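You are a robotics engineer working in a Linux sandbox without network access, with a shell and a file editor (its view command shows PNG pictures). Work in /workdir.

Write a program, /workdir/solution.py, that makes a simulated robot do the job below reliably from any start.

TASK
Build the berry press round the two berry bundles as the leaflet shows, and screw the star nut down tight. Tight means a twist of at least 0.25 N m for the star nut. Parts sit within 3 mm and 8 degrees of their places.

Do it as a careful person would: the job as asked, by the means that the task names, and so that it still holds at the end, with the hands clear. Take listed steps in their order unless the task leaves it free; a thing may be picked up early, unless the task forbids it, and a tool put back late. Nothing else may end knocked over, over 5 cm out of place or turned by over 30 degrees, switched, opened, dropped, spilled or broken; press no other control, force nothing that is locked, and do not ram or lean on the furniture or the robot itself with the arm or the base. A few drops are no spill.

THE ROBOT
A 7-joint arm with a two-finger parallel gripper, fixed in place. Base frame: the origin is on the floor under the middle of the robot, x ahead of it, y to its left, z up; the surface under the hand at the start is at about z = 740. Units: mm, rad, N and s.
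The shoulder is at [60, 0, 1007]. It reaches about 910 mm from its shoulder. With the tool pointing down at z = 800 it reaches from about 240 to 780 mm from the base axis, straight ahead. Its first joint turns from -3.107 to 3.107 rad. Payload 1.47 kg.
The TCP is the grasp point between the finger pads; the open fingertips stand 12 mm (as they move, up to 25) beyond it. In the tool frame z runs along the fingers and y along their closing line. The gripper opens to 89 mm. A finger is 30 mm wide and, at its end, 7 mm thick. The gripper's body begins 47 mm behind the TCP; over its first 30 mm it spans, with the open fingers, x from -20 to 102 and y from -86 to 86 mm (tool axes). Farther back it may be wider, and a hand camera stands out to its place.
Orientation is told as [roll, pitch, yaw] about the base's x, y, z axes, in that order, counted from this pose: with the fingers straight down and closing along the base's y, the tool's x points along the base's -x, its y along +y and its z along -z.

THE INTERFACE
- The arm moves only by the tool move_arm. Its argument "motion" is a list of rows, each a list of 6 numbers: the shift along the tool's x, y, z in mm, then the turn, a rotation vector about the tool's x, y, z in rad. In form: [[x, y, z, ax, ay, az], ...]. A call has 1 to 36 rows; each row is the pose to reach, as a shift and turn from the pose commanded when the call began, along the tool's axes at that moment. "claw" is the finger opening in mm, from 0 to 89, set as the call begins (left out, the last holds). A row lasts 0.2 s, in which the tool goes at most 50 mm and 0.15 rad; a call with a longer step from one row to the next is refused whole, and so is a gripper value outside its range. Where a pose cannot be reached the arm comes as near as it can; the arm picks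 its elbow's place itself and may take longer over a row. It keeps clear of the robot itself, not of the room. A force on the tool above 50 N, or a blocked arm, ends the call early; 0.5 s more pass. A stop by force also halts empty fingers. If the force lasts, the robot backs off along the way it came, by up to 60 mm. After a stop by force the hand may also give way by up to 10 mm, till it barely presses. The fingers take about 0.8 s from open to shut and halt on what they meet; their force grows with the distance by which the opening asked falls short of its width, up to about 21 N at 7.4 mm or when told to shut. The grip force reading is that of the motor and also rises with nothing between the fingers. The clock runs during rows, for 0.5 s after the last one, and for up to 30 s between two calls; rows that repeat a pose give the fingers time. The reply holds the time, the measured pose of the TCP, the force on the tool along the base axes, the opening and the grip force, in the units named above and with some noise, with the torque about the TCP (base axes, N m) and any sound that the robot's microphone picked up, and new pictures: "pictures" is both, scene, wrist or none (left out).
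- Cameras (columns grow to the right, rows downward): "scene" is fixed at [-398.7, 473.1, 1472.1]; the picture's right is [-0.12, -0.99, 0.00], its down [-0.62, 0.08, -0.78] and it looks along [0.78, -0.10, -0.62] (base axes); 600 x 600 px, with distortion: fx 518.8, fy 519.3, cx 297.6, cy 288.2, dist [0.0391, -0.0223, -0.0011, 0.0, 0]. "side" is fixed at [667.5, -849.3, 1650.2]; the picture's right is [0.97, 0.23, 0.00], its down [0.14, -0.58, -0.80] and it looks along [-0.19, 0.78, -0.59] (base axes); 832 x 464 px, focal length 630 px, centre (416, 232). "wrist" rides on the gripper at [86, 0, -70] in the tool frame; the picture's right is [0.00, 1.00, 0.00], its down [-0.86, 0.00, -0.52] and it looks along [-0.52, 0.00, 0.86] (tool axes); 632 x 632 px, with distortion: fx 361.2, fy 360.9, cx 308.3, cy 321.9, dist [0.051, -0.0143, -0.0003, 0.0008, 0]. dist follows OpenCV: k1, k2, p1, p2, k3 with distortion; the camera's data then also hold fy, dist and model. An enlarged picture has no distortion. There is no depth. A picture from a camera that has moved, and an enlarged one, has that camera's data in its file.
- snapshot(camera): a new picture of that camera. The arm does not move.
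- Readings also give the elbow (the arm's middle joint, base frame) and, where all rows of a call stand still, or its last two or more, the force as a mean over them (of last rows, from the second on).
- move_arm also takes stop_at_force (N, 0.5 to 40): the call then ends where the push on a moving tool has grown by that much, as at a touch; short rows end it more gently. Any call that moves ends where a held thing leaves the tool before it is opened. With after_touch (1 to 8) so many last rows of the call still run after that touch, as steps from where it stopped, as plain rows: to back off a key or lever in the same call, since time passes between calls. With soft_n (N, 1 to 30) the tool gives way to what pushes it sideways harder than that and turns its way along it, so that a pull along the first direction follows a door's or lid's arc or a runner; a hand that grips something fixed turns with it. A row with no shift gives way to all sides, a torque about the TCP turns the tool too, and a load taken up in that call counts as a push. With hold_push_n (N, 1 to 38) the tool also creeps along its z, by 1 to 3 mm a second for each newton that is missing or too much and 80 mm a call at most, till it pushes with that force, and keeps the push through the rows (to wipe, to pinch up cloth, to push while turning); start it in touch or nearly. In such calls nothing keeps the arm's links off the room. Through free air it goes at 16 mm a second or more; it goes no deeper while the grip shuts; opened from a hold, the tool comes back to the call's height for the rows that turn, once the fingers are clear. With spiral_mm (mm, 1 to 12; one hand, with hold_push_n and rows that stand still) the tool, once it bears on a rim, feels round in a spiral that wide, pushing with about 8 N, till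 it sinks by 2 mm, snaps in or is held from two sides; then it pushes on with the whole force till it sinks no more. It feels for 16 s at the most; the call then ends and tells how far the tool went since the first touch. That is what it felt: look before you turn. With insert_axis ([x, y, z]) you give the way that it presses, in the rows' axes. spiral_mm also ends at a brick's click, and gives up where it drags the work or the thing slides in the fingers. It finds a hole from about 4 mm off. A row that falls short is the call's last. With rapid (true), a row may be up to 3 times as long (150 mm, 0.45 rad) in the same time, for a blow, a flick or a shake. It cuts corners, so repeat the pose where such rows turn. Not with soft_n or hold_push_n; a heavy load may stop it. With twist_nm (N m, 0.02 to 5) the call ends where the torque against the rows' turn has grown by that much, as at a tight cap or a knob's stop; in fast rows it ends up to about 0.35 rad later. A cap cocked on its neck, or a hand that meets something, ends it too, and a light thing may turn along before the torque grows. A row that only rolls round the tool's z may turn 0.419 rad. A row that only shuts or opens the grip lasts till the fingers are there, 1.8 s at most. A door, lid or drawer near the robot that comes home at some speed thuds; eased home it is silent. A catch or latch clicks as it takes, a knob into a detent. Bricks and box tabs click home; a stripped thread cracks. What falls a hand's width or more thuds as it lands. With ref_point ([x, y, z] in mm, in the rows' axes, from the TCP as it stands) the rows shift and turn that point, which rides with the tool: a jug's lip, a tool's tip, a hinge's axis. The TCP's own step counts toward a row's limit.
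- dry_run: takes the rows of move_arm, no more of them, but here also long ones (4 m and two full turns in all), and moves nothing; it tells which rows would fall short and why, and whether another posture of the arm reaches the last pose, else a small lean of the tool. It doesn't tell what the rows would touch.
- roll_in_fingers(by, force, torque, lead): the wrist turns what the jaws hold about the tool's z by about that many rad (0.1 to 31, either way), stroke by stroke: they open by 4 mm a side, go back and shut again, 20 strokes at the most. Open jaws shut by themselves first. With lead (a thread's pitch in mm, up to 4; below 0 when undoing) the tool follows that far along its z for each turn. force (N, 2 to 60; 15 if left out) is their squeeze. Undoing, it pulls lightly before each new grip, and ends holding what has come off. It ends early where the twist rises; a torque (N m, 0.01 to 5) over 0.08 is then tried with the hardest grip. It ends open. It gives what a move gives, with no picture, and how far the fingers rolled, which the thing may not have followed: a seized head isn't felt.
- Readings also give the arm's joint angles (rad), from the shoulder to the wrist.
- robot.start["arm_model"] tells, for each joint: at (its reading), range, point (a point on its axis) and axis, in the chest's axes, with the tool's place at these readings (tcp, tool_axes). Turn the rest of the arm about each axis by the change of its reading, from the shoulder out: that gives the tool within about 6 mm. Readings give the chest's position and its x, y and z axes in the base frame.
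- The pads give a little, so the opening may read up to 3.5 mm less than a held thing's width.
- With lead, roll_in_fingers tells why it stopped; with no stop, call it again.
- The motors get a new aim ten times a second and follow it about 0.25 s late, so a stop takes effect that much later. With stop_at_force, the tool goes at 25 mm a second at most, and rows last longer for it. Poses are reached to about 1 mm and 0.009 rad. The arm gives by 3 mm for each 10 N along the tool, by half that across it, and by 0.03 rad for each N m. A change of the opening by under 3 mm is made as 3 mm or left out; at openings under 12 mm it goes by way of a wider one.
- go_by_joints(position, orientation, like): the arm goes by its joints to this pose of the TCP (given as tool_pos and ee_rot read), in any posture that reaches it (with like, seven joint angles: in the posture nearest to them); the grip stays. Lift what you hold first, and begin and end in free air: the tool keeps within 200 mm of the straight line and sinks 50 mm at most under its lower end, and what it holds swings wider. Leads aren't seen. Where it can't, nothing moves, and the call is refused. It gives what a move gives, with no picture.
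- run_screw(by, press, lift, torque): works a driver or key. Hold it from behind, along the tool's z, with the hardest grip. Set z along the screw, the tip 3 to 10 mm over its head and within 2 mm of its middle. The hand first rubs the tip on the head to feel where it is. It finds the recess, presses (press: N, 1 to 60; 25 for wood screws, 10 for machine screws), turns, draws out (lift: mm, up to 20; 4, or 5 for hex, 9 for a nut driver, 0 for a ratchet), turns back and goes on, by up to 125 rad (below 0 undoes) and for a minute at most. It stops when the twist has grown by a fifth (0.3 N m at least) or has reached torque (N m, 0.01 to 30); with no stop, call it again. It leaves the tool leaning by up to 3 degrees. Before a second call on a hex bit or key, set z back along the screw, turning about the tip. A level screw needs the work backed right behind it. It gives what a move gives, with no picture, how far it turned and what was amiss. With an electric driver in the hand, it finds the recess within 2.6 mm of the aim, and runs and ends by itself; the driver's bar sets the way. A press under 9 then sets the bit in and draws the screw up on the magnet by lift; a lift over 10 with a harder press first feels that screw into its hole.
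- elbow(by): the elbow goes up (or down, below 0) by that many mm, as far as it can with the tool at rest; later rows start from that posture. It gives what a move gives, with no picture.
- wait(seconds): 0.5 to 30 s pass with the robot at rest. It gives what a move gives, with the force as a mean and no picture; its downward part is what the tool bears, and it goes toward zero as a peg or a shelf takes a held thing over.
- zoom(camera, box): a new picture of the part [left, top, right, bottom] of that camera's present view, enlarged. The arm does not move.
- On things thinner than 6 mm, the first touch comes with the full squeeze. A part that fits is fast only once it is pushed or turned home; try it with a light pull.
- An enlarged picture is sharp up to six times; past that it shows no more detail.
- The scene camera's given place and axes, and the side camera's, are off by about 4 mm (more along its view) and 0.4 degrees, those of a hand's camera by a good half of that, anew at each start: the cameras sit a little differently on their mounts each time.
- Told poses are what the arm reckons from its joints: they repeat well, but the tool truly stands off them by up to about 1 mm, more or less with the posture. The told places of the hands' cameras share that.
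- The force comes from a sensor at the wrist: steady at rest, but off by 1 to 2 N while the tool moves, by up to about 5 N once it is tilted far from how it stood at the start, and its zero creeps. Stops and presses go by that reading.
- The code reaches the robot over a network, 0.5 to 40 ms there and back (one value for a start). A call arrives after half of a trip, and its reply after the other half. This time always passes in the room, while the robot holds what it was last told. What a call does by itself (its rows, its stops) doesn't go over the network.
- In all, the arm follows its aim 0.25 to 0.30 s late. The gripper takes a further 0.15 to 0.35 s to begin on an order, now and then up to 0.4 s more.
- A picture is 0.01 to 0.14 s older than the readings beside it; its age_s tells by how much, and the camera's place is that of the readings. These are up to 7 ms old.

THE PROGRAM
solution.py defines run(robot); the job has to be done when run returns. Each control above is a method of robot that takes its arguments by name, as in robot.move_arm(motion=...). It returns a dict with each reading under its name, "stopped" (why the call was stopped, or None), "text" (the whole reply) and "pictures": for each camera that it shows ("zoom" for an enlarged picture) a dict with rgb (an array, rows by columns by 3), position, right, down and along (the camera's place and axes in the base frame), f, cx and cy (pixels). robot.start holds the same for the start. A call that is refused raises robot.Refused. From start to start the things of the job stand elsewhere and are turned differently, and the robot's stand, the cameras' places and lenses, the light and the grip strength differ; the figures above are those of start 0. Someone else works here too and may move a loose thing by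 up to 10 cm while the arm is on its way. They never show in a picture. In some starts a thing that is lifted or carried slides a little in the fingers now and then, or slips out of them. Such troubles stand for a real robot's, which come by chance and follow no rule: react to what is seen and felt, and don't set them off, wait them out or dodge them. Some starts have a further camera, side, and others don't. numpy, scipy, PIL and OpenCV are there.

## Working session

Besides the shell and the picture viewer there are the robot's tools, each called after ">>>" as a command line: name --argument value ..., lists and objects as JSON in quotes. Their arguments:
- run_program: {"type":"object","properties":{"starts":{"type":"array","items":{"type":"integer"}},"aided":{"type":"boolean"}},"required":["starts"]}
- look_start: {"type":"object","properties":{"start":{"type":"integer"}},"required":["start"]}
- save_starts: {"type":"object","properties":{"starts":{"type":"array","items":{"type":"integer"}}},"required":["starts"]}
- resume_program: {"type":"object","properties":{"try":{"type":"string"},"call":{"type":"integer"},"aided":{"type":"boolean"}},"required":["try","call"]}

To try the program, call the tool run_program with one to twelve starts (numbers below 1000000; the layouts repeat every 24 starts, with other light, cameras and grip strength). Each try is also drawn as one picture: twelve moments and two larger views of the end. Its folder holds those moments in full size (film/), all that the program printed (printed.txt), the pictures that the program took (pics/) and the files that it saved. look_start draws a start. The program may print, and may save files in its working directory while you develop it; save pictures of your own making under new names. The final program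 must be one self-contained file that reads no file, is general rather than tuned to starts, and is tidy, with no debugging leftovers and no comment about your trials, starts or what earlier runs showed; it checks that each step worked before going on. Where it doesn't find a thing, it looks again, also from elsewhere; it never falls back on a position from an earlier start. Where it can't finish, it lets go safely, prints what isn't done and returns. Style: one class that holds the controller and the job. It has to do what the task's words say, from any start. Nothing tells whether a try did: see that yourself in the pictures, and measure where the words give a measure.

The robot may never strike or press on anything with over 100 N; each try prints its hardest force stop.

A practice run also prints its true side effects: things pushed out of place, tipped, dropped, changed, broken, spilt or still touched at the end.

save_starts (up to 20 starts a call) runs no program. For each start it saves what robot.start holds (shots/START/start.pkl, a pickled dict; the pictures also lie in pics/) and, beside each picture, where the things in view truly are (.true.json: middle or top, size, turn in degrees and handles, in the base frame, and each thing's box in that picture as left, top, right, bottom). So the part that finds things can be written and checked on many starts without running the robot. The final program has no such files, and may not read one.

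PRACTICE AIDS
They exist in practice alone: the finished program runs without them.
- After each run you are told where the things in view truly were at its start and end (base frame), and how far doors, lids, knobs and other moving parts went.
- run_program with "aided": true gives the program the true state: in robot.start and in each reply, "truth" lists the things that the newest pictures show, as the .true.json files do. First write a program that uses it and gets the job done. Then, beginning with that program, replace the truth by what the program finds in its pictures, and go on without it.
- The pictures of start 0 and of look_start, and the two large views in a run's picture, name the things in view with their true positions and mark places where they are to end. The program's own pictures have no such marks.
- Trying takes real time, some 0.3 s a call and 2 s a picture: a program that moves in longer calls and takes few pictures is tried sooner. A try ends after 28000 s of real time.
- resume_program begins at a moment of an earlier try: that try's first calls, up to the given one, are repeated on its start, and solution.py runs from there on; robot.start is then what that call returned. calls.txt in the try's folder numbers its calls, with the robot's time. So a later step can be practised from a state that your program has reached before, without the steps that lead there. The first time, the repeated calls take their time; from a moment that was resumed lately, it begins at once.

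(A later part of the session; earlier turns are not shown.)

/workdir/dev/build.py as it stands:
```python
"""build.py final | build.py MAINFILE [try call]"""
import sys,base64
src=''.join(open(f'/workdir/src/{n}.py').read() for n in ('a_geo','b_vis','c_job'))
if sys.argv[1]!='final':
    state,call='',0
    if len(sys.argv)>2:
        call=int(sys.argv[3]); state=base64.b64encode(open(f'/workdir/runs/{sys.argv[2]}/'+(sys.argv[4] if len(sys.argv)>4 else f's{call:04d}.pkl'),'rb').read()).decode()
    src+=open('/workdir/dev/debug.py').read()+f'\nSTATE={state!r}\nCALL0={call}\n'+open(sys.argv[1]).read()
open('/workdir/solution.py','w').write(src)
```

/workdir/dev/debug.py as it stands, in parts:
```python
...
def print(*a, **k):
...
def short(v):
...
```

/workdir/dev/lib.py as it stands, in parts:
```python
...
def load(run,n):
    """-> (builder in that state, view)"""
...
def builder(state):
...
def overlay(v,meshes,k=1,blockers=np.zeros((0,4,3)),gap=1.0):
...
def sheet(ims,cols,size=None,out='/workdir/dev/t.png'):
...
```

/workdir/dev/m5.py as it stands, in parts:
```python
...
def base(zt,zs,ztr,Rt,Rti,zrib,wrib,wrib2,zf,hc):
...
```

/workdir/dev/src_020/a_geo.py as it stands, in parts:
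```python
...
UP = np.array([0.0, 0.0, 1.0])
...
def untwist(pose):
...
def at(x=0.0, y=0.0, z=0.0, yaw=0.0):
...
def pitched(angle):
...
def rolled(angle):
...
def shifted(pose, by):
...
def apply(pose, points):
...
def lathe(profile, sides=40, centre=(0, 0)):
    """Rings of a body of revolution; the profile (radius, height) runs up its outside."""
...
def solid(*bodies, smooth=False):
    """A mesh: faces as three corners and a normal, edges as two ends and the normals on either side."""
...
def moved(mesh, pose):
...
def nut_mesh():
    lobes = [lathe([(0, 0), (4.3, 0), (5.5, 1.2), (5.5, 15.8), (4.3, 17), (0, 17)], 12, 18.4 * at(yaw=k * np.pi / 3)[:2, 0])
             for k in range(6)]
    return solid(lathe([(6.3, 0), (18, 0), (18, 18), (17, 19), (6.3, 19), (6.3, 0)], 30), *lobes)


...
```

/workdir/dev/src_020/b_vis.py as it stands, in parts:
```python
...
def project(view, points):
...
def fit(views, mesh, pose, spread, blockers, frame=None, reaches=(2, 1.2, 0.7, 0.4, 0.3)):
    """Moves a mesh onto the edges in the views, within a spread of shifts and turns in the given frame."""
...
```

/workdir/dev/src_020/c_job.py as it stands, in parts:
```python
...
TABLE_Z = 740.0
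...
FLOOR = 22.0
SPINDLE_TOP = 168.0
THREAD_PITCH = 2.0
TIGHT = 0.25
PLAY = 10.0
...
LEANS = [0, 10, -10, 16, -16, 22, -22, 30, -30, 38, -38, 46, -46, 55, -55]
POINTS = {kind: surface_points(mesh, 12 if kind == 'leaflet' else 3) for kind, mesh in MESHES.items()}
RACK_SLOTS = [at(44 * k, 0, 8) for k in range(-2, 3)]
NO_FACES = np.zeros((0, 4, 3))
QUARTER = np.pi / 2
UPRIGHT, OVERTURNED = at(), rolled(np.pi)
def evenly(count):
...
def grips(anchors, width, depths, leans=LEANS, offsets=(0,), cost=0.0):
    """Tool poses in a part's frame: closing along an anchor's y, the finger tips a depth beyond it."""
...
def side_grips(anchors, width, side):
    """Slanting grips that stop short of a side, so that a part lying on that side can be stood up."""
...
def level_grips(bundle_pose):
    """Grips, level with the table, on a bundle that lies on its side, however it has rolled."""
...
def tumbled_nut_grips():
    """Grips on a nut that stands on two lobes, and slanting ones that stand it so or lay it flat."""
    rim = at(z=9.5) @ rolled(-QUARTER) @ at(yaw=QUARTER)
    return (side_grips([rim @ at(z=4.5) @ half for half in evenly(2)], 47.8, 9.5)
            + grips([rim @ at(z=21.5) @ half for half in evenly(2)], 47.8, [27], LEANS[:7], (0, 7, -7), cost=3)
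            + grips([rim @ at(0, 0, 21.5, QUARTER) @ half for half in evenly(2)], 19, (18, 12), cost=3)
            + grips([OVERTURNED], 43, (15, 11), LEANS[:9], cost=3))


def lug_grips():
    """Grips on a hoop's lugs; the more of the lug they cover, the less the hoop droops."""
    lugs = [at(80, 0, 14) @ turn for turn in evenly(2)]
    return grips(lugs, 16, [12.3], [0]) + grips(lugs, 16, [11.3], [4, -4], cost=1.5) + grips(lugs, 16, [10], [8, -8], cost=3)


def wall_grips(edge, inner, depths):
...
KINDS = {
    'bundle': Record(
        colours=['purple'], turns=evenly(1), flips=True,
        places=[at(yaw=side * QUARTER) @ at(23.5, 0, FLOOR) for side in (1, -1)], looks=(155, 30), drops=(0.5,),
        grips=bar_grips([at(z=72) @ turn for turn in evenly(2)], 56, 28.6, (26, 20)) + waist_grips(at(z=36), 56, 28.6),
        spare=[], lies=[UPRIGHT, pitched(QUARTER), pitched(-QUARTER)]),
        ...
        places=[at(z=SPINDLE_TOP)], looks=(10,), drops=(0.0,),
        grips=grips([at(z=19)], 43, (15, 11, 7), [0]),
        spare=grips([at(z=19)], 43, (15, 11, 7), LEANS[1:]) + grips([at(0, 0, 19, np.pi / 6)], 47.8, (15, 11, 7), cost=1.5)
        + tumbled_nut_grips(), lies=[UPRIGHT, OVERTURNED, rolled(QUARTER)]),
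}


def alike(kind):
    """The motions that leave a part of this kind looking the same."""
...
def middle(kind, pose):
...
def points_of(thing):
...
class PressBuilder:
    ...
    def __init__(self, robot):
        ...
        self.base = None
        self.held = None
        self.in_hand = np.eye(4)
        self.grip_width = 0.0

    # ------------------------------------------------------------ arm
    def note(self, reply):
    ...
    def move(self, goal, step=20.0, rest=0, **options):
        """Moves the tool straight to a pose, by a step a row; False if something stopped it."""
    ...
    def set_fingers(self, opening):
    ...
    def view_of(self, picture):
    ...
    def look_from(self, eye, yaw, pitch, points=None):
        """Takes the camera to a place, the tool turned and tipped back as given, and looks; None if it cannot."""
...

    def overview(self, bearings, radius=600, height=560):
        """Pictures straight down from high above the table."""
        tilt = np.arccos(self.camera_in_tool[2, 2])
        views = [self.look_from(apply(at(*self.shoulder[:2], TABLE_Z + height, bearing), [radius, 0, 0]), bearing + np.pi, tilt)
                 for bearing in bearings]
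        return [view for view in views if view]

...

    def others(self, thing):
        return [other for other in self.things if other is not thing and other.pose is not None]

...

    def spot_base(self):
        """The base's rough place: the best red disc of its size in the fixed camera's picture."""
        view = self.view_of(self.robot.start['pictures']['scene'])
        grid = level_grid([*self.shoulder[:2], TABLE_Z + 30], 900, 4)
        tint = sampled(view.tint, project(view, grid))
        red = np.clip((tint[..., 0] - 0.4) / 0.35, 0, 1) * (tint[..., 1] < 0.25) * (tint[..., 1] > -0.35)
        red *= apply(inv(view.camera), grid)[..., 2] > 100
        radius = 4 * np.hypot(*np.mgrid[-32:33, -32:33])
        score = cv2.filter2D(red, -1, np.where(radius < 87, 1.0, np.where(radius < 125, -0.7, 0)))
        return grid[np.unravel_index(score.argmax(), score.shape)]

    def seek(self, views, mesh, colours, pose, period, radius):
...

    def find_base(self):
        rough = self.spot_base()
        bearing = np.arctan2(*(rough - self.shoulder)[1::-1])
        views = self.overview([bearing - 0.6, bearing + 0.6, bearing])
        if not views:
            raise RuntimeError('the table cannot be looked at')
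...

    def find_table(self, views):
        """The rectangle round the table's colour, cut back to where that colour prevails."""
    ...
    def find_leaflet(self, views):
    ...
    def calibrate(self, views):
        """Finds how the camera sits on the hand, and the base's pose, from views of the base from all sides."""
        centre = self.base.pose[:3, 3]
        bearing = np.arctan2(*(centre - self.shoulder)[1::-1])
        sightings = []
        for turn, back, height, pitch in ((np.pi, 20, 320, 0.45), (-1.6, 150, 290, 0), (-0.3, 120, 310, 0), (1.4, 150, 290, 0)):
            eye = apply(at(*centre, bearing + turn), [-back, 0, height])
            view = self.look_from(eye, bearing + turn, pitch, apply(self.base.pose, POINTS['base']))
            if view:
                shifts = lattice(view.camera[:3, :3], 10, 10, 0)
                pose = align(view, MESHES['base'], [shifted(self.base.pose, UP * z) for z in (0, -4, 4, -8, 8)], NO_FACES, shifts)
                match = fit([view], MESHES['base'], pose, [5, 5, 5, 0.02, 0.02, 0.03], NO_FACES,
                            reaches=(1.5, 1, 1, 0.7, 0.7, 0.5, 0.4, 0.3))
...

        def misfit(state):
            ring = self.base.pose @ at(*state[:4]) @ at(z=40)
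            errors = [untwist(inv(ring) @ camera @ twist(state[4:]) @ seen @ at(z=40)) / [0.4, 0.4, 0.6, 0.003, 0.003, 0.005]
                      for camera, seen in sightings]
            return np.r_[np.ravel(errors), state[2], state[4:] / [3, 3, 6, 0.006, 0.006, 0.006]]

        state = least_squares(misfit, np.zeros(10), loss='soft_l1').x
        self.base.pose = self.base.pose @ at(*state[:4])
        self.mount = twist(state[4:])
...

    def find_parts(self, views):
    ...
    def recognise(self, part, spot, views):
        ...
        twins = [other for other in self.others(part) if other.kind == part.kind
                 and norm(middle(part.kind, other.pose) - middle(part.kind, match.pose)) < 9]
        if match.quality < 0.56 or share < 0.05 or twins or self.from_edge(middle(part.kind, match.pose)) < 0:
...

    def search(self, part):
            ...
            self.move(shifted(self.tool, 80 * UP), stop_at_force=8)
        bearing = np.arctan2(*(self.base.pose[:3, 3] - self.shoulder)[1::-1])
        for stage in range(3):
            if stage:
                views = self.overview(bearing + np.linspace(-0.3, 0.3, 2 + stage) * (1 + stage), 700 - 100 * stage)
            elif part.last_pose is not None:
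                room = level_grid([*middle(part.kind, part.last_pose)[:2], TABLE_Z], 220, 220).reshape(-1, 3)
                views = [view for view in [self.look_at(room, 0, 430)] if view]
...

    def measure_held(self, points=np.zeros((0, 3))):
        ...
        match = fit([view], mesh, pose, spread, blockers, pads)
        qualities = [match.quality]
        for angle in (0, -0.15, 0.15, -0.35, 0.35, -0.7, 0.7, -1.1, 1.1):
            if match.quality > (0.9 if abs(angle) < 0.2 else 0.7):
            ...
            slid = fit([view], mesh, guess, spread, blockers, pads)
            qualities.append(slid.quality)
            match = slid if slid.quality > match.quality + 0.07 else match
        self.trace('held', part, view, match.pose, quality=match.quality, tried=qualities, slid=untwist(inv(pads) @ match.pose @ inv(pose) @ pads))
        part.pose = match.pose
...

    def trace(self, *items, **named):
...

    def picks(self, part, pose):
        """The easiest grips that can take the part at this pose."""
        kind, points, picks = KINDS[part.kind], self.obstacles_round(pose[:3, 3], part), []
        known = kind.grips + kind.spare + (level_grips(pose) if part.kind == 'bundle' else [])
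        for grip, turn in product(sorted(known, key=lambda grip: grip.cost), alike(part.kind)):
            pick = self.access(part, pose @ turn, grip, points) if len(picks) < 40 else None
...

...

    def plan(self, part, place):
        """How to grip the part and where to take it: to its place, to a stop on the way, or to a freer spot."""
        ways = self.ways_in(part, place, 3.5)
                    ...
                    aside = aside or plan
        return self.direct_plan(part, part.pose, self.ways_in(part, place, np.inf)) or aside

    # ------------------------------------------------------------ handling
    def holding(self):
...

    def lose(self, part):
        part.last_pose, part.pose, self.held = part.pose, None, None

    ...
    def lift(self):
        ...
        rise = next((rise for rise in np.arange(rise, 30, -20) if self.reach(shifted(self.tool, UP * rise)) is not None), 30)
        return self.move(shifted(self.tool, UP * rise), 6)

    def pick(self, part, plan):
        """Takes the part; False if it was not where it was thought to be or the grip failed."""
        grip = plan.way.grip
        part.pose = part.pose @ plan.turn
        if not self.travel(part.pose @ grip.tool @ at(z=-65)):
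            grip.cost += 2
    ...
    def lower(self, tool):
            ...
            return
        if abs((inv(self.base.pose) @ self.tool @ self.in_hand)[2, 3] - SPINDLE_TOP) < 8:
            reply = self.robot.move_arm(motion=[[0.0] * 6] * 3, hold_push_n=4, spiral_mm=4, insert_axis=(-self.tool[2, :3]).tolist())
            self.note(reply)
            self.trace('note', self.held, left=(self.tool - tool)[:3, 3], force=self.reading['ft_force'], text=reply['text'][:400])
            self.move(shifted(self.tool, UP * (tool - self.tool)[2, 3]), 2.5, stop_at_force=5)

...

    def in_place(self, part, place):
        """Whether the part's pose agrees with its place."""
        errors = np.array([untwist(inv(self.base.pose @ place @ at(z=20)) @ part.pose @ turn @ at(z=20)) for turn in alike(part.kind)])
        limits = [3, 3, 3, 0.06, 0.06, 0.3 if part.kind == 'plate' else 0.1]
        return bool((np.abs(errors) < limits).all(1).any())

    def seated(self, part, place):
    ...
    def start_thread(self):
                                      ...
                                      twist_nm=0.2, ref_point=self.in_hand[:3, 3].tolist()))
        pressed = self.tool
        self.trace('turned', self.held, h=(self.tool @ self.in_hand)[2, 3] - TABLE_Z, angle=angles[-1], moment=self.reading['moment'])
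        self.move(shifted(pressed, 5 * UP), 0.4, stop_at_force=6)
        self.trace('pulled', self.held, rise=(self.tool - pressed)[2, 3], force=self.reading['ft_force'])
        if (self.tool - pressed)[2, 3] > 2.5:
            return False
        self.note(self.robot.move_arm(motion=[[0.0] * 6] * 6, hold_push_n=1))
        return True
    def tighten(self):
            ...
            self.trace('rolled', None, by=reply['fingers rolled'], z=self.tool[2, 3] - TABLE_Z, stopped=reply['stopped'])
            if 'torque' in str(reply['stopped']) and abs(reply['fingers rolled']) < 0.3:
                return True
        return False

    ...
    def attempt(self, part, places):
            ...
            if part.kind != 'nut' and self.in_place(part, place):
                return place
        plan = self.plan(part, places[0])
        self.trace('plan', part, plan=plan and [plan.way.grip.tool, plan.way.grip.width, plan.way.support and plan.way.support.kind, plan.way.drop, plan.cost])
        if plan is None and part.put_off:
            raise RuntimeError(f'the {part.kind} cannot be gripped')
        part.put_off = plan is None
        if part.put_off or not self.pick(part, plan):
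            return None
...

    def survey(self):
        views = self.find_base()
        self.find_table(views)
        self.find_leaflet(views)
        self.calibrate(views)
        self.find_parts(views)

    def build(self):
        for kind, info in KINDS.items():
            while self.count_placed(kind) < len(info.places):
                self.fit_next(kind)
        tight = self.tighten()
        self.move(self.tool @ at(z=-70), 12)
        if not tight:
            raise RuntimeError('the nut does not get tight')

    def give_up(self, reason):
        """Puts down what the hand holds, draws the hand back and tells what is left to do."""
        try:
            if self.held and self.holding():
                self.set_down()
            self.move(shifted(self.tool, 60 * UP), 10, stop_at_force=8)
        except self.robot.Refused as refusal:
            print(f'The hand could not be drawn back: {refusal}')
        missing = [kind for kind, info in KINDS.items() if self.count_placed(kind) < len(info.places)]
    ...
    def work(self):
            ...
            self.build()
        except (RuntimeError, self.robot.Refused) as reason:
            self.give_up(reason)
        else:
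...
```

View /workdir/dev/t.png

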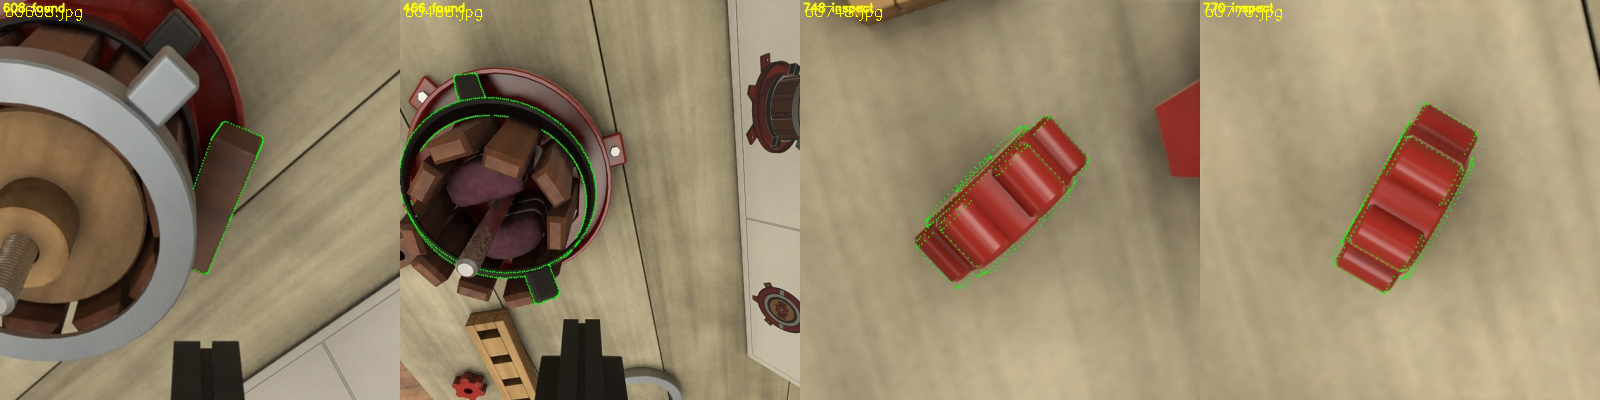

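```bash
cd /workdir; cat > dev/k43.py <<'E'
exec(open('/workdir/dev/lib.py').read())
import re,itertools
def mesh(h,l0,l1,c=1.0,ch=1.2,R=18,lr=5.5,lc=18.4):
    lobes=[lathe([(0,l0),(lr-c,l0),(lr,l0+c),(lr,l1-c),(lr-c,l1),(0,l1)],12,lc*at(yaw=k*np.pi/3)[:2,0]) for k in range(6)]
    return solid(lathe([(6.3+ch,0),(R-.8,0),(R,.8),(R,h-.8),(R-.8,h),(6.3,h),(6.3,ch),(6.3+ch,0)],30),*lobes)
cases=[]
for run in ('021_start123','017_start2','021_start112'):
    for l in open(f'/workdir/runs/{run}/trace.txt'):
        m=re.match(r'#(\d+) t\d+ (held|confirm|inspect) nut quality=([\d.]+)',l)
        if m and float(m.group(3))>.5 and (run.endswith('123') and 745<int(m.group(1))<795 or m.group(2)=='held'):
            b,v=load(run,int(m.group(1))); nut=[t for t in b.things if t.kind=='nut'][0]
            cases.append((run,m.group(1),m.group(2),v,nut.pose if m.group(2)!='held' else b.tool@b.in_hand))
print([(c[1],c[2]) for c in cases])
ims=[]
for h,l0,l1 in [(19,0,17),(19,1,18),(17,1,16),(16,1,15),(16,0,15),(15,1,14),(16,.5,15.5)]:
    M=mesh(h,l0,l1); qs=[]
    for run,n,tag,v,pose in cases:
        ms=[fit([v],M,pose@at(z=dz),[2,2,2,.04,.04,.06],NO_FACES,pose@at(z=8),reaches=(3,2,1.2,.7,.4,.3)) for dz in (0,(19-h)/2,19-h)]
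        m=max(ms,key=lambda m:m.quality); qs.append(m.quality)
        if (h,l0,l1)==(16,1,15) and len(ims)<8:
            im=overlay(v,[moved(M,m.pose)],1,v.hand); P=project(v,apply(m.pose,POINTS['nut'])); c=(P.min(0)+P.max(0))/2; r=int(np.ptp(P,axis=0).max()*.6)
            ims.append(cv2.getRectSubPix(im,(2*r,2*r),tuple(map(float,c))))
    print(h,l0,l1,np.round(qs,2),np.mean(qs).round(3))
sheet(ims,4,350)
E
python dev/k43.py
```

```text
[('748', 'inspect'), ('752', 'confirm'), ('756', 'confirm'), ('763', 'held'), ('770', 'inspect'), ('774', 'confirm'), ('778', 'confirm'), ('787', 'held'), ('794', 'inspect'), ('808', 'held'), ('458', 'held'), ('616', 'held'), ('660', 'held')]
19 0 17 [0.75 0.73 0.78 0.85 0.71 0.92 0.96 0.94 0.96 0.82 0.82 0.75 0.84] 0.831
19 1 18 [0.79 0.78 0.8  0.85 0.66 0.93 0.94 0.97 0.96 0.9  0.87 0.83 0.88] 0.858
17 1 16 [0.86 0.9  0.87 0.84 0.8  0.93 0.95 0.96 0.96 0.9  0.9  0.85 0.91] 0.894
16 1 15 [0.77 0.75 0.8  0.73 0.72 0.89 0.95 0.95 0.96 0.88 0.86 0.83 0.87] 0.842
16 0 15 [0.85 0.82 0.84 0.81 0.8  0.9  0.95 0.96 0.96 0.87 0.87 0.84 0.88] 0.875
15 1 14 [0.69 0.68 0.67 0.62 0.65 0.86 0.95 0.95 0.96 0.87 0.87 0.84 0.88] 0.807
16 0.5 15.5 [0.83 0.79 0.87 0.85 0.79 0.89 0.94 0.96 0.95 0.83 0.87 0.78 0.85] 0.862
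```

View /workdir/dev/t.png

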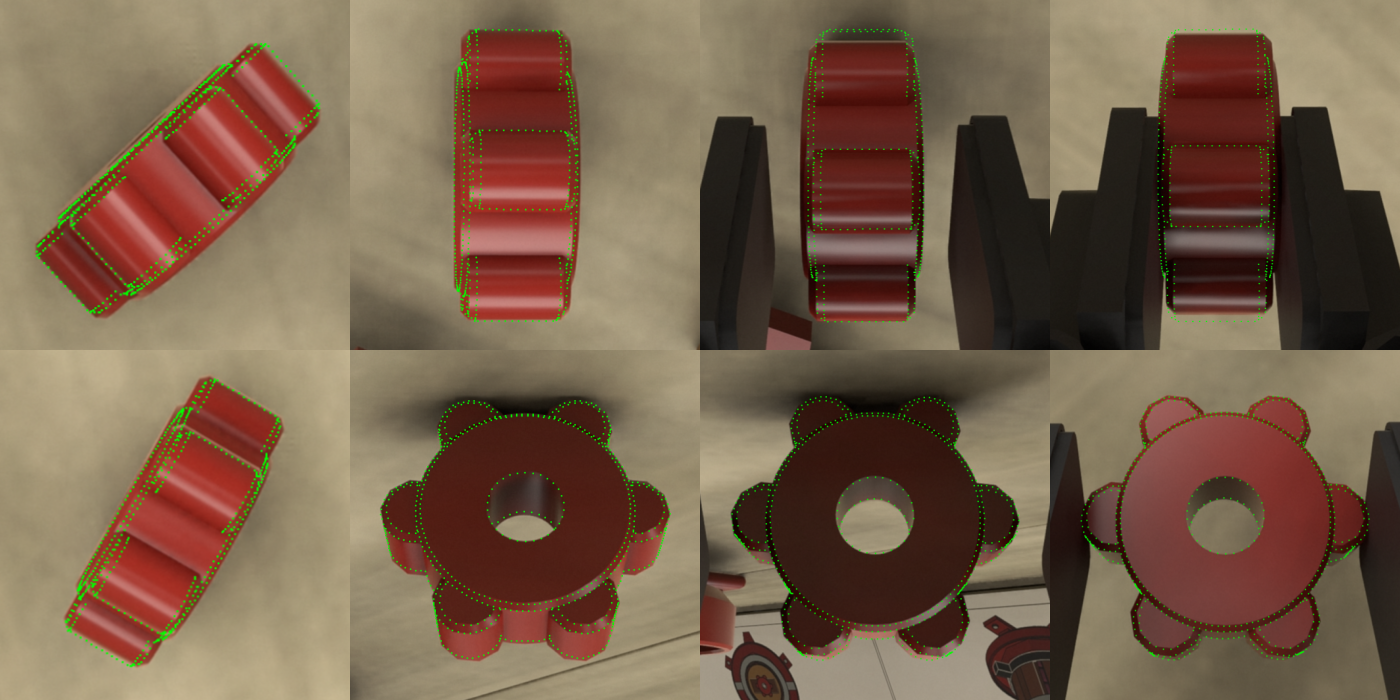

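```bash
cd /workdir; grep "gripped nut" runs/021_start123/trace.txt runs/019_start1*/trace.txt | grep -v "width=43"; sed -i 's/for h,l0,l1 in \[.*\]:/for h,l0,l1 in [(18,1,17),(18,1.5,16.5),(18,2,16),(18,2,17),(18,1,16),(17,1,16),(17.5,1.3,16.3),(19,2,17)]:/' dev/k43.py; sed -i 's/^sheet(ims.*//' dev/k43.py; python dev/k43.py
```

```text
runs/021_start123/trace.txt:#757 t1456 gripped nut width=19 opening=18.00 force=24.70
runs/021_start123/trace.txt:#779 t1488 gripped nut width=47.80 opening=48.00 force=24.70
[('748', 'inspect'), ('752', 'confirm'), ('756', 'confirm'), ('763', 'held'), ('770', 'inspect'), ('774', 'confirm'), ('778', 'confirm'), ('787', 'held'), ('794', 'inspect'), ('808', 'held'), ('458', 'held'), ('616', 'held'), ('660', 'held')]
18 1 17 [0.93 0.94 0.97 0.97 0.92 0.93 0.95 0.96 0.96 0.93 0.91 0.95 0.92] 0.942
18 1.5 16.5 [0.85 0.9  0.91 0.92 0.84 0.93 0.94 0.95 0.96 0.9  0.9  0.9  0.9 ] 0.909
18 2 16 [0.81 0.79 0.84 0.82 0.77 0.9  0.93 0.95 0.96 0.83 0.82 0.76 0.83] 0.846
18 2 17 [0.88 0.86 0.9  0.89 0.85 0.92 0.94 0.96 0.96 0.9  0.89 0.87 0.91] 0.902
18 1 16 [0.88 0.87 0.89 0.9  0.85 0.92 0.93 0.95 0.96 0.85 0.86 0.83 0.84] 0.886
17 1 16 [0.86 0.9  0.87 0.84 0.8  0.93 0.95 0.96 0.96 0.9  0.9  0.85 0.91] 0.894
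17.5 1.3 16.3 [0.9  0.92 0.95 0.94 0.88 0.93 0.95 0.96 0.96 0.91 0.91 0.91 0.91] 0.926
19 2 17 [0.73 0.69 0.77 0.83 0.72 0.92 0.93 0.94 0.96 0.82 0.83 0.79 0.82] 0.826
```

```bash
cd /workdir; for r in runs/017_start{2,3,6,11,16,17,18} runs/021_start11{2,3,4,7} runs/021_start12{1,2,3}; do tail -14 $r/trace.txt | grep "plan nut\|turned\|rolled" | sed 's/^#[0-9]* t[0-9]* //; s/stopped=the twist.*/T/; s/stopped=None//; s/angle.*//; s/rolled *//' | tr '\n' ' '; grep "plan nut" $r/trace.txt | tail -1 | grep -o "<0 0 [0-9]*"; done; tail -3 runs/021_start123/calls.txt | cut -c1-300
```

```text
turned nut h=164.87  by=12.57 z=189.60  by=12.57 z=186.10  by=7.37 z=184.30 T by=0.00 z=184.30 T <0 0 28
turned nut h=164.77  by=12.57 z=190.10  by=12.57 z=187.40  by=7.37 z=186.10 T by=0.00 z=186.10 T <0 0 28
turned nut h=164.33  by=12.57 z=189.90  by=12.57 z=186.90  by=7.35 z=184.70 T by=0.00 z=184.80 T <0 0 28
turned nut h=164.05  by=12.57 z=189.80  by=12.57 z=186.10  by=7.09 z=184.60 T by=0.00 z=184.60 T <0 0 28
turned nut h=164.63  by=12.57 z=190.50  by=12.57 z=188.60  by=7.64 z=186.50 T by=0.02 z=186.60 T <0 0 28
turned nut h=164.74  by=12.57 z=189.20  by=12.57 z=186.50  by=7.35 z=184.30 T by=0.00 z=184.50 T <0 0 28
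turned nut h=164.57  by=12.57 z=189.50  by=12.57 z=187.00  by=7.84 z=185.90 T by=0.02 z=186.00 T <0 0 28
turned nut h=164.93  by=12.57 z=190.40  by=12.57 z=187.90  by=7.19 z=186.50 T by=0.00 z=186.60 T <0 0 28
turned nut h=164.12  by=12.57 z=194.80  by=12.57 z=191.60  by=7.52 z=189.20 T by=0.00 z=189.30 T <0 0 28
turned nut h=164.46  by=12.57 z=190.40  by=12.57 z=187.60  by=7.84 z=185.90 T by=0.00 z=185.90 T <0 0 28
turned nut h=165.22  by=12.57 z=189.60  by=12.57 z=186.70  by=7.64 z=185.60 T by=0.00 z=185.60 T <0 0 28
turned nut h=165.88  by=12.57 z=195.00  by=12.57 z=191.90  by=7.80 z=189.70 T by=0.00 z=190.00 T <0 0 32
turned nut h=164.72  by=12.57 z=191.50  by=12.57 z=188.50  by=7.21 z=187.10 T by=0.02 z=187.10 T <0 0 28
turned nut h=165.67  by=12.57 z=191.70  by=12.57 z=188.80  by=7.19 z=186.40 T by=0.00 z=186.50 T <0 0 28
816 1713.1 s roll_in_fingers
817 1725.9 s roll_in_fingers
818 1727.7 s move_arm
```

```bash
cd /workdir; cat > dev/p1.py <<'E'
def sub(path,*pairs):
    s=open(path).read()
    for a,b in pairs:
        assert s.count(a)==1,(s.count(a),a)
        s=s.replace(a,b)
    open(path,'w').write(s)
E
cat > dev/p2.py <<'E'
exec(open('/workdir/dev/p1.py').read())
sub('/workdir/src/a_geo.py',
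("""    lobes = [lathe([(0, 0), (4.3, 0), (5.5, 1.2), (5.5, 15.8), (4.3, 17), (0, 17)], 12, 18.4 * at(yaw=k * np.pi / 3)[:2, 0])
             for k in range(6)]
    return solid(lathe([(6.3, 0), (18, 0), (18, 18), (17, 19), (6.3, 19), (6.3, 0)], 30), *lobes)
""","""    hub = lathe([(7.5, 0), (17.2, 0), (18, 0.8), (18, 17.2), (17.2, 18), (6.3, 18), (6.3, 1.2), (7.5, 0)], 30)
    lobe = lathe([(0, 1), (4.5, 1), (5.5, 2), (5.5, 16), (4.5, 17), (0, 17)], 12, (18.4, 0))
    return solid(hub, *(apply(at(yaw=k * np.pi / 3), lobe) for k in range(6)))
"""))
sub('/workdir/src/c_job.py',
("SPINDLE_TOP = 168.0\n","SPINDLE_TOP = 168.0\nBLOCK_TOP = 156.0\n"),
("""    rim = at(z=9.5) @ rolled(-QUARTER) @ at(yaw=QUARTER)
    return (side_grips([rim @ at(z=4.5) @ half for half in evenly(2)], 47.8, 9.5)""",
"""    rim = at(z=9) @ rolled(-QUARTER) @ at(yaw=QUARTER)
    return (side_grips([rim @ at(z=4.5) @ half for half in evenly(2)], 47.8, 9)"""),
("for half in evenly(2)], 19, (18, 12), cost=3)","for half in evenly(2)], 18, (18, 12), cost=3)"),
("grips([OVERTURNED], 43, (15, 11), LEANS[:9], cost=3))","grips([OVERTURNED], 43, (14, 11), LEANS[:9], cost=3))"),
("""        grips=grips([at(z=19)], 43, (15, 11, 7), [0]),
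        spare=grips([at(z=19)], 43, (15, 11, 7), LEANS[1:]) + grips([at(0, 0, 19, np.pi / 6)], 47.8, (15, 11, 7), cost=1.5)
        + tumbled_nut_grips(), lies=[UPRIGHT, OVERTURNED, rolled(QUARTER)]),
}
""","""        grips=grips([at(z=18)], 43, (14, 11, 7), [0]),
        spare=grips([at(z=18)], 43, (14, 11, 7), LEANS[1:]) + grips([at(0, 0, 18, np.pi / 6)], 47.8, (14, 11, 7), cost=1.5)
        + tumbled_nut_grips(), lies=[UPRIGHT, OVERTURNED, rolled(QUARTER)]),
}

# Where a part that hangs or leans somewhere can be pinched from any side: (width, anchors that close along their y).
PINCHES = {
    'bundle': [(56, [at(z=36), at(z=60)]), (28.6, [at(0, 0, 60, QUARTER)])],
    'stave': [(24, [at(z=50), at(z=88)]), (12, [at(0, 0, 50, QUARTER), at(0, 0, 88, QUARTER)])],
    'black hoop': [(4.9, [at(yaw=angle) @ at(0, 61, 7) for angle in (-0.8, -0.4, 0, 0.4, 0.8)]), (16, [at(76, 0, 7)])],
    'top hoop': [(15.8, [at(yaw=angle) @ at(0, 55.6, 15) for angle in (-0.8, -0.4, 0, 0.4, 0.8)]), (16, [at(76, 0, 7)])],
    'plate': [(34, [at(z=30)]), (14, [at(32, 0, 7) @ rolled(QUARTER)])],
    'block': [(70, [at(0, 0, 11, QUARTER)]), (28, [at(z=11), at(26, 0, 11)]), (22, [at(26, 0, 11) @ rolled(QUARTER)])],
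    'nut': [(43, [at(z=9)]), (47.8, [at(0, 0, 9, np.pi / 6)]), (18, [at(12, 0, 9) @ rolled(QUARTER)])],
}


def pinch_grips(kind):
    sides = [pitched(k * np.pi / 12) @ half for k in range(24) for half in evenly(2)]
    return [grip for width, anchors in PINCHES[kind]
            for grip in grips([anchor @ side for anchor in anchors for side in sides], width, (8, 2), [0], cost=8)]
"""),
("""                 and norm(middle(part.kind, other.pose) - middle(part.kind, match.pose)) < 9]""",
 """                 and norm((middle(part.kind, other.pose) - middle(part.kind, match.pose))[:2]) < 9]"""),
("""    def picks(self, part, pose):
        \"\"\"The easiest grips that can take the part at this pose.\"\"\"
        kind, points, picks = KINDS[part.kind], self.obstacles_round(pose[:3, 3], part), []
        known = kind.grips + kind.spare + (level_grips(pose) if part.kind == 'bundle' else [])
""","""    def picks(self, part, pose, known=None):
        \"\"\"The easiest of these grips, or of its usual ones, that can take the part at this pose.\"\"\"
        kind, points, picks = KINDS[part.kind], self.obstacles_round(pose[:3, 3], part), []
        known = known or kind.grips + kind.spare + (level_grips(pose) if part.kind == 'bundle' else [])
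"""),
("""    def plan(self, part, place):
""","""    def rescue_plan(self, part):
        \"\"\"Any way to take a part that hangs or leans somewhere and put it on the table, if need be as it is.\"\"\"
        for pick in self.picks(part, part.pose, pinch_grips(part.kind))[:10]:
            for lie in KINDS[part.kind].lies + [part.pose @ pick.turn]:
                for group in self.table_stops(part, lie)[:2]:
                    for plan in self.ways_aside(part, [pick], group):
                        return plan
        return None

    def plan(self, part, place):
"""),
("self.ways_in(part, place, np.inf)) or aside\n","self.ways_in(part, place, np.inf)) or aside or self.rescue_plan(part)\n"),
("        return self.move(shifted(self.tool, UP * rise), 6)\n","        return self.move(shifted(self.tool, UP * rise), 5, stop_at_force=15)\n"),
("""    def in_place(self, part, place):
        \"\"\"Whether the part's pose agrees with its place.\"\"\"
        errors = np.array([untwist(inv(self.base.pose @ place @ at(z=20)) @ part.pose @ turn @ at(z=20)) for turn in alike(part.kind)])
        limits = [3, 3, 3, 0.06, 0.06, 0.3 if part.kind == 'plate' else 0.1]
        return bool((np.abs(errors) < limits).all(1).any())
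""","""    def misfit(self, part, place):
        \"\"\"The shift and turn by which the part is off its place.\"\"\"
        goal = self.base.pose @ place @ at(z=20)
        errors = [untwist(inv(goal) @ part.pose @ turn @ at(z=20)) for turn in alike(part.kind)]
        return min(errors, key=lambda error: norm(error[3:]))

    def in_place(self, part, place, aside=2.5, turned=0.1):
        error = np.abs(self.misfit(part, place))
        return (norm(error[:2]) < aside and error[2] < 3 and error[3:5].max() < 0.06
                and (error[5] < turned or part.kind == 'plate'))

    def slide_home(self, part, place):
        \"\"\"Takes the top hoop, which lies on the staves but off its place, by a lug and slides it there.\"\"\"
        ways = [Record(grip=grip, cost=grip.cost, joints=self.reading['joint angles']) for grip in LUG_GRIPS]
        plan = self.direct_plan(part, part.pose, sorted(ways, key=lambda way: way.cost))
        if plan and self.pick(part, plan):
            error, start = self.misfit(part, place), part.pose
            way = np.r_[apply(self.base.pose @ place, [*error[:2], 0]) - apply(self.base.pose @ place, [0, 0, 0]), error[5]]
            for share in np.linspace(0, -1, int(abs(error[5]) / 0.2) + 2)[1:]:
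                pose = shifted(start @ at(yaw=share * way[3]), share * way[:3])
                if not self.move(pose @ inv(self.in_hand), 1, rest=1, stop_at_force=8):
                    break
            self.let_go()
"""),
("""        pressed = self.tool
        self.trace('turned', self.held, h=(self.tool @ self.in_hand)[2, 3] - TABLE_Z, angle=angles[-1], moment=self.reading['moment'])
""","""        pressed = self.tool
        self.trace('turned', self.held, h=self.held_height(), angle=angles[-1], moment=self.reading['moment'])
        if self.held_height() < SPINDLE_TOP - 8:
            # Only a nut that is upside down slips so far over the tip.
            self.in_hand = self.in_hand @ at(z=18) @ OVERTURNED
            return False
"""),
("""            if 'torque' in str(reply['stopped']) and abs(reply['fingers rolled']) < 0.3:
                return True
""","""            if 'torque' in str(reply['stopped']) and abs(reply['fingers rolled']) < 0.3:
                return self.held_height() < BLOCK_TOP + 6
"""),
("""        if abs((inv(self.base.pose) @ self.tool @ self.in_hand)[2, 3] - SPINDLE_TOP) < 8:
""","""        if abs(self.held_height() - SPINDLE_TOP) < 8:
"""),
("""    def lose(self, part):
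""","""    def held_height(self):
        return (inv(self.base.pose) @ self.tool @ self.in_hand)[2, 3]

    def lose(self, part):
"""),
("""                return place
        plan = self.plan(part, places[0])
""","""                return place
        if part.kind == 'top hoop' and self.in_place(part, places[0], 8, QUARTER):
            return self.slide_home(part, places[0])
        plan = self.plan(part, places[0])
"""),
("""                self.held = None
                return places[0]
""","""                self.held = None
                return places[0]
            self.lift()
"""),
("""def lug_grips():
    \"\"\"Grips on a hoop's lugs; the more of the lug they cover, the less the hoop droops.\"\"\"
    lugs = [at(80, 0, 14) @ turn for turn in evenly(2)]
    return grips(lugs, 16, [12.3], [0]) + grips(lugs, 16, [11.3], [4, -4], cost=1.5) + grips(lugs, 16, [10], [8, -8], cost=3)
""","""def lug_grips():
    \"\"\"Grips on a hoop's lugs; the more of the lug they cover, the less the hoop droops.\"\"\"
    lugs = [at(80, 0, 14) @ turn for turn in evenly(2)]
    return (grips(lugs, 16, [12.3], [0]) + grips(lugs, 16, [11.3], [4, -4], cost=1.5)
            + grips(lugs, 16, [10], [8, -8], cost=3))
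"""),
("""        ways = [Record(grip=grip, cost=grip.cost, joints=self.reading['joint angles']) for grip in LUG_GRIPS]
        plan = self.direct_plan(part, part.pose, sorted(ways, key=lambda way: way.cost))
        if plan and self.pick(part, plan):
            error, start = self.misfit(part, place), part.pose
            way = np.r_[apply(self.base.pose @ place, [*error[:2], 0]) - apply(self.base.pose @ place, [0, 0, 0]), error[5]]
            for share in np.linspace(0, -1, int(abs(error[5]) / 0.2) + 2)[1:]:
                pose = shifted(start @ at(yaw=share * way[3]), share * way[:3])
                if not self.move(pose @ inv(self.in_hand), 1, rest=1, stop_at_force=8):
                    break
            self.let_go()
""","""        for pick in self.picks(part, part.pose, lug_grips())[:1]:
            if self.pick(part, pick.grip, pick.turn):
                start, turn = part.pose, -self.misfit(part, place)[5]
                shift = (self.base.pose - start)[:3, 3] * [1, 1, 0]
                for share in np.linspace(0, 1, int(abs(turn) / 0.2) + 2)[1:]:
                    pose = shifted(start @ at(yaw=share * turn), share * shift)
                    if not self.move(pose @ inv(self.in_hand), 1, rest=1, stop_at_force=8):
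                        break
                self.let_go()
"""),
("""    def pick(self, part, plan):
        \"\"\"Takes the part; False if it was not where it was thought to be or the grip failed.\"\"\"
        grip = plan.way.grip
        part.pose = part.pose @ plan.turn
""","""    def pick(self, part, grip, turn):
        \"\"\"Takes the part; False if it was not where it was thought to be or the grip failed.\"\"\"
        part.pose = part.pose @ turn
"""),
("not self.pick(part, plan):","not self.pick(part, plan.way.grip, plan.turn):"),
)
E
python dev/p2.py; cat > dev/k44.py <<'E'
exec(open('/workdir/dev/lib.py').read())
def end(run):
    b=builder(f'{run}/s_end.pkl'); b.reading={'joint angles':np.zeros(7)}; return b
for run,kind in (('021_start115','block'),('021_start120','black hoop'),('021_start116','top hoop')):
    b=end(run); part=[t for t in b.things if t.kind==kind][0]; place=KINDS[kind].places[0]; t=time.time()
    print(run,short(part.pose),short(b.misfit(part,place)),b.in_place(part,place),b.in_place(part,place,8,QUARTER))
    if kind=='top hoop': print([(short(part.pose@p.turn@p.grip.tool),round(p.cost,1)) for p in b.picks(part,part.pose,lug_grips())][:5]); continue
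    pk=b.picks(part,part.pose,pinch_grips(kind)); print(len(pk),[(short(part.pose@p.turn@p.grip.tool),p.grip.width,round(p.cost,1)) for p in pk[:6]],time.time()-t)
    p=b.plan(part,place); print(p and (short(p.way.place),short(p.way.place@p.way.grip.tool),p.way.grip.width),time.time()-t)
E
python dev/k44.py
```

```text
021_start115 <537 367 786 y-18 t77> [39.2 -74.9 -103.5 | 75.1 17.7 22.9] False False
8 [('<541 380 799 y72 t17>', 70, np.float64(8.4)), ('<541 380 799 y72 t17>', 70, np.float64(8.4)), ('<541 380 799 y72 t17>', 70, np.float64(8.4)), ('<541 380 799 y72 t17>', 70, np.float64(8.4)), ('<541 381 805 y72 t17>', 70, np.float64(9.1)), ('<541 381 805 y72 t17>', 70, np.float64(9.1))] 4.956152677536011
('<420 515 758 y162 t77>', '<418 507 766 y72 t17>', 70) 24.038063526153564
021_start120 <443 402 836 y-33 t49> [25.6 -20.1 40.4 | 28.8 39.6 0.0] False False
16 [('<415 375 886 y167 t49>', 4.9, np.float64(9.9)), ('<415 375 886 y-13 t49>', 4.9, np.float64(9.9)), ('<415 375 886 y-13 t49>', 4.9, np.float64(9.9)), ('<415 375 886 y167 t49>', 4.9, np.float64(9.9)), ('<410 376 883 y-0 t58>', 4.9, np.float64(10.0)), ('<410 376 883 y180 t58>', 4.9, np.float64(10.0))] 5.56305718421936
('<321 596 802 y27 t49>', '<330 559 852 y-133 t49>', 4.9) 13.069561958312988
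021_start116 <485 412 848 y-45 t0> [-1.4 -3.3 0.2 | 0.1 0.0 0.3] False True
[('<541 356 875 y135 t0>', 0.0), ('<541 356 875 y-45 t0>', 0.0), ('<428 468 875 y135 t0>', np.float64(0.3)), ('<428 468 875 y-45 t0>', np.float64(0.3)), ('<542 355 876 y135 t4>', 1.7)]
```

```bash
cd /workdir; cat > dev/p3.py <<'E'
exec(open('/workdir/dev/p1.py').read())
sub('/workdir/src/c_job.py',
("""    def spot_base(self):
        \"\"\"The base's rough place: the best red disc of its size in the fixed camera's picture.\"\"\"
        view = self.view_of(self.robot.start['pictures']['scene'])
        grid = level_grid([*self.shoulder[:2], TABLE_Z + 30], 900, 4)
        tint = sampled(view.tint, project(view, grid))
        red = np.clip((tint[..., 0] - 0.4) / 0.35, 0, 1) * (tint[..., 1] < 0.25) * (tint[..., 1] > -0.35)
        red *= apply(inv(view.camera), grid)[..., 2] > 100
        radius = 4 * np.hypot(*np.mgrid[-32:33, -32:33])
        score = cv2.filter2D(red, -1, np.where(radius < 87, 1.0, np.where(radius < 125, -0.7, 0)))
        return grid[np.unravel_index(score.argmax(), score.shape)]
""","""    def spot_base(self, views):
        \"\"\"The base's rough place: the best red disc of its size in these views.\"\"\"
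        grid = level_grid([*self.shoulder[:2], TABLE_Z + 30], 900, 4)
        radius = 4 * np.hypot(*np.mgrid[-32:33, -32:33])
        disc = np.where(radius < 87, 1.0, np.where(radius < 125, -0.7, 0))
        score = np.zeros(grid.shape[:2])
        for view in views:
            tint = sampled(view.tint, project(view, grid))
            red = np.clip((tint[..., 0] - 0.4) / 0.35, 0, 1) * (tint[..., 1] < 0.25) * (tint[..., 1] > -0.35)
            red *= apply(inv(view.camera), grid)[..., 2] > 100
            score = np.maximum(score, cv2.filter2D(red, -1, disc))
        return grid[np.unravel_index(score.argmax(), score.shape)]
"""),
("""    def find_base(self):
        rough = self.spot_base()
        bearing = np.arctan2(*(rough - self.shoulder)[1::-1])
        views = self.overview([bearing - 0.6, bearing + 0.6, bearing])
""","""    def find_base(self, rough, radius):
        \"\"\"Finds the base near its rough place; gives the views, which show the whole table.\"\"\"
        views = self.overview(self.bearing(rough) + np.array([-0.6, 0.6, 0]), radius)
"""),
("""        centre = self.base.pose[:3, 3]
        bearing = np.arctan2(*(centre - self.shoulder)[1::-1])
        sightings = []
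        for turn, back, height, pitch in ((np.pi, 20, 320, 0.45), (-1.6, 150, 290, 0), (-0.3, 120, 310, 0), (1.4, 150, 290, 0)):
            eye = apply(at(*centre, bearing + turn), [-back, 0, height])
            view = self.look_from(eye, bearing + turn, pitch, apply(self.base.pose, POINTS['base']))
            if view:
                shifts = lattice(view.camera[:3, :3], 10, 10, 0)
                pose = align(view, MESHES['base'], [shifted(self.base.pose, UP * z) for z in (0, -4, 4, -8, 8)], NO_FACES, shifts)
""","""        centre, sightings = self.base.pose[:3, 3], []
        for turn, back, height, pitch in CALIBRATION_VIEWS:
            yaw = self.bearing(centre) + turn
            view = self.look_from(apply(at(*centre, yaw), [-back, 0, height]), yaw, pitch, points_of(self.base))
            if view:
                poses = [shifted(self.base.pose, UP * z) for z in (0, -4, 4, -8, 8)]
                pose = align(view, MESHES['base'], poses, NO_FACES, lattice(view.camera[:3, :3], 10, 10, 0))
"""),
("""        def misfit(state):
            ring = self.base.pose @ at(*state[:4]) @ at(z=40)
            errors = [untwist(inv(ring) @ camera @ twist(state[4:]) @ seen @ at(z=40)) / [0.4, 0.4, 0.6, 0.003, 0.003, 0.005]
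                      for camera, seen in sightings]
            return np.r_[np.ravel(errors), state[2], state[4:] / [3, 3, 6, 0.006, 0.006, 0.006]]

        state = least_squares(misfit, np.zeros(10), loss='soft_l1').x
""","""        def residuals(state):
            ring = self.base.pose @ at(*state[:4]) @ at(z=40)
            errors = [untwist(inv(ring) @ camera @ twist(state[4:]) @ seen @ at(z=40)) for camera, seen in sightings]
            errors = np.array(errors) / [0.4, 0.4, 0.6, 0.003, 0.003, 0.005]
            return np.r_[errors.ravel(), state[2], state[4:] / [3, 3, 6, 0.006, 0.006, 0.006]]

        state = least_squares(residuals, np.zeros(10), loss='soft_l1').x
"""),
("POINTS = {kind:","""CALIBRATION_VIEWS = [(np.pi, 20, 320, 0.45), (-1.6, 150, 290, 0), (-0.3, 120, 310, 0), (1.4, 150, 290, 0)]
POINTS = {kind:"""),
("""        bearing = np.arctan2(*(self.base.pose[:3, 3] - self.shoulder)[1::-1])
        for stage in range(3):
            if stage:
                views = self.overview(bearing + np.linspace(-0.3, 0.3, 2 + stage) * (1 + stage), 700 - 100 * stage)
""","""        for stage in range(3):
            if stage:
                spread = np.linspace(-0.3, 0.3, 2 + stage) * (1 + stage)
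                views = self.overview(self.bearing(self.base.pose[:3, 3]) + spread, 700 - 100 * stage)
"""),
("""    def others(self, thing):
""","""    def bearing(self, spot):
        return np.arctan2(*(spot - self.shoulder)[1::-1])

    def others(self, thing):
"""),
("""    def survey(self):
        views = self.find_base()
        self.find_table(views)
        self.find_leaflet(views)
        self.calibrate(views)
        self.find_parts(views)
""","""    def survey(self):
        \"\"\"Finds all the things; if one does not show, it begins again and looks from elsewhere.\"\"\"
        views = [self.view_of(self.robot.start['pictures']['scene'])]
        for radius in (600, 540, 640):
            try:
                views = self.find_base(self.spot_base(views), radius)
                self.find_table(views)
                self.find_leaflet(views)
                self.calibrate(views)
                self.find_parts(views)
                return
            except RuntimeError as error:
                reason = error
            self.mount, self.table_tint = np.eye(4), np.zeros(3, np.float32)
            views = self.overview(np.linspace(-1.2, 1.2, 4), radius)
            self.things = []
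        raise reason
"""),
("""            if self.held and self.holding():
                self.set_down()
            self.move(""","""            if self.held and self.holding():
                self.set_down()
            else:
                self.set_fingers(self.opening + PLAY)
            self.move("""),
("""        except (RuntimeError, self.robot.Refused) as reason:
            self.give_up(reason)""","""        except Exception as reason:
            self.give_up(reason)"""),
("        qualities = [match.quality]\n",""),
("            qualities.append(slid.quality)\n",""),
(" tried=qualities,",""),
("""            reply = self.robot.move_arm(motion=[[0.0] * 6] * 3, hold_push_n=4, spiral_mm=4, insert_axis=(-self.tool[2, :3]).tolist())
            self.note(reply)
            self.trace('note', self.held, left=(self.tool - tool)[:3, 3], force=self.reading['ft_force'], text=reply['text'][:400])
""","""            down = (-self.tool[2, :3]).tolist()
            self.note(self.robot.move_arm(motion=[[0.0] * 6] * 3, hold_push_n=4, spiral_mm=4, insert_axis=down))
            self.trace('note', self.held, left=(self.tool - tool)[:3, 3], force=self.reading['ft_force'])
"""),
("def overview(self, bearings, radius=600, height=560):","def overview(self, bearings, radius):"),
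("""        views = [self.look_from(apply(at(*self.shoulder[:2], TABLE_Z + height, bearing), [radius, 0, 0]), bearing + np.pi, tilt)
                 for bearing in bearings]
""","""        eyes = [apply(at(*self.shoulder[:2], TABLE_Z + 560, bearing), [radius, 0, 0]) for bearing in bearings]
        views = [self.look_from(eye, bearing + np.pi, tilt) for eye, bearing in zip(eyes, bearings)]
"""),
)
sub('/workdir/dev/build.py',
("if sys.argv[1]!='final':","""if sys.argv[1]=='final':
    import re
    src=re.sub(r'(?m)^ *self\\.trace\\(.*\\n','',src).replace("    def trace(self, *items, **named):\\n        pass\\n\\n",'')
    assert 'trace' not in src
else:"""))
E
python dev/p3.py; python dev/build.py final; awk 'length>120{print FILENAME":"FNR": "length": "$0}' solution.py | sed 's/solution.py://' | cut -c1-175
```

```text
170: 128:     outline = np.array(mirrored([(14.1, 4.7), (12.8, 11.6), (9.7, 19.8), (2, 27.1), (-7.7, 27.5), (-13.2, 23.7), (-14.4, 8.7)]))
177: 124:     ties = [prism(ring(0.955, 0)[:, :2], [(-np.sin(a), z - np.cos(a)) for a in np.linspace(0, np.pi, 5)]) for z in (24, 48)]
208: 121:     return np.array(boxes + [(-20, 28, -51, 51, -80, -47), (-39, 37, -51, 51, -150, -80), (-56, -32, -17, 17, -119, -82),
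209: 122:                              (76, 108, -14, 14, -100, -64), (35, 80, -14, 14, -128, -92), (-48, 48, -48, 48, -300, -150)])
253: 123:     face, point = np.nonzero((np.cross(a, b) @ rays.T < 0) & (np.cross(b, c) @ rays.T < 0) & (np.cross(c, a) @ rays.T < 0))
296: 122:     offset = steps[2:-2][best] + np.clip(0.5 * (before - after) / np.minimum(before - 2 * peak + after, -1e-9), -0.5, 0.5)
531: 123:     slanting = [grip for side in (1, -1) for grip in grips([at(0, 14 * side, 22, QUARTER)], 70, [11], [45 * side], cost=2)]
551: 121:         places=[turn @ at(yaw=np.pi / 10) @ at(52, 0, FLOOR) for turn in evenly(10)], looks=(110, 26), drops=(0.5, 4, 7),
563: 124:         spare=wall_grips(at(z=17), 50, {16: 10.5, 30: 7, 42: 4.5}) + wall_grips(OVERTURNED, 60.5, {0: 11, 30: 3.5, 52: -1}),
573: 125:         spare=waist_grips(at(z=11) @ pitched(QUARTER), 28, 22) + grips([at(35, 0, 11) @ pitched(QUARTER)], 28, [18], cost=4),
579: 123:         spare=grips([at(z=18)], 43, (14, 11, 7), LEANS[1:]) + grips([at(0, 0, 18, np.pi / 6)], 47.8, (14, 11, 7), cost=1.5)
588: 121:     'top hoop': [(15.8, [at(yaw=angle) @ at(0, 55.6, 15) for angle in (-0.8, -0.4, 0, 0.4, 0.8)]), (16, [at(76, 0, 7)])],
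623: 124:     """The ways in which a part can be put on the table, the nearest to this pose first; its present way, if askew, last."""
711: 121:         joints = np.array([bearing, 0.3, 0, 1.6, 0, 1.3, wrapped(bearing - np.arctan2(-tool[0, 1], tool[1, 1]) + np.pi)])
762: 127:             if not self.note(self.robot.move_arm(motion=rows)) or norm((poses[first + len(rows) - 1] - self.tool)[:3, 3]) > 12:
862: 130:         """A picture of these points from about this slant and distance, from none of the given sides; None if there is no way."""
866: 122:         for turn, lean, further in product(evenly(12), (slant, slant + 0.2, abs(slant - 0.2), slant + 0.4), (0, 70, 150)):
891: 131:             taken = cv2.dilate(silhouette(view, view.hand), np.ones((9, 9))) | cv2.dilate(silhouette(view, faces), np.ones((5, 5)))
902: 133:         return np.minimum((points @ inward.T - (corners * inward).sum(1)).min(-1), REACH - norm(points - self.shoulder[:2], axis=-1))
1094: 125:                                                          else {'base': ['red'], 'rack': ['tan']}.get(other.kind)) == colours]
1106: 122:         """Poses near a spot at which the part would fill its colour in the views: resting on the table, or in any way."""
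1207: 122:                 joints = None if strain is None else self.reach(tool, shifted(tool, UP * kind.looks[0]), tool @ at(z=-50))
1351: 128:         shifts = [apply(at(yaw=outward + turn), [length, 0, 1]) for length in range(0, 60, 5) for turn in (0, 0.5, -0.5, 1, -1)]
1369: 125:         rise = next((rise for rise in np.arange(rise, 30, -20) if self.reach(shifted(self.tool, UP * rise)) is not None), 30)
1468: 122:             self.move(shifted(self.tool, UP * (TABLE_Z - apply(self.tool @ self.in_hand, POINTS[part.kind])[:, 2].min())),
1538: 121:         """Takes the part to the first of the free places, or to a stop on the way; gives its place once it is in one."""
1572: 121:         """Loose parts are taken in this order: those in the way on the base, those that stand upright, the near ones."""
1629: 122:         print(f'Not finished: {reason}. Still to do: ' + ''.join(f'{kind}, ' for kind in missing) + 'tightening the nut.')
```

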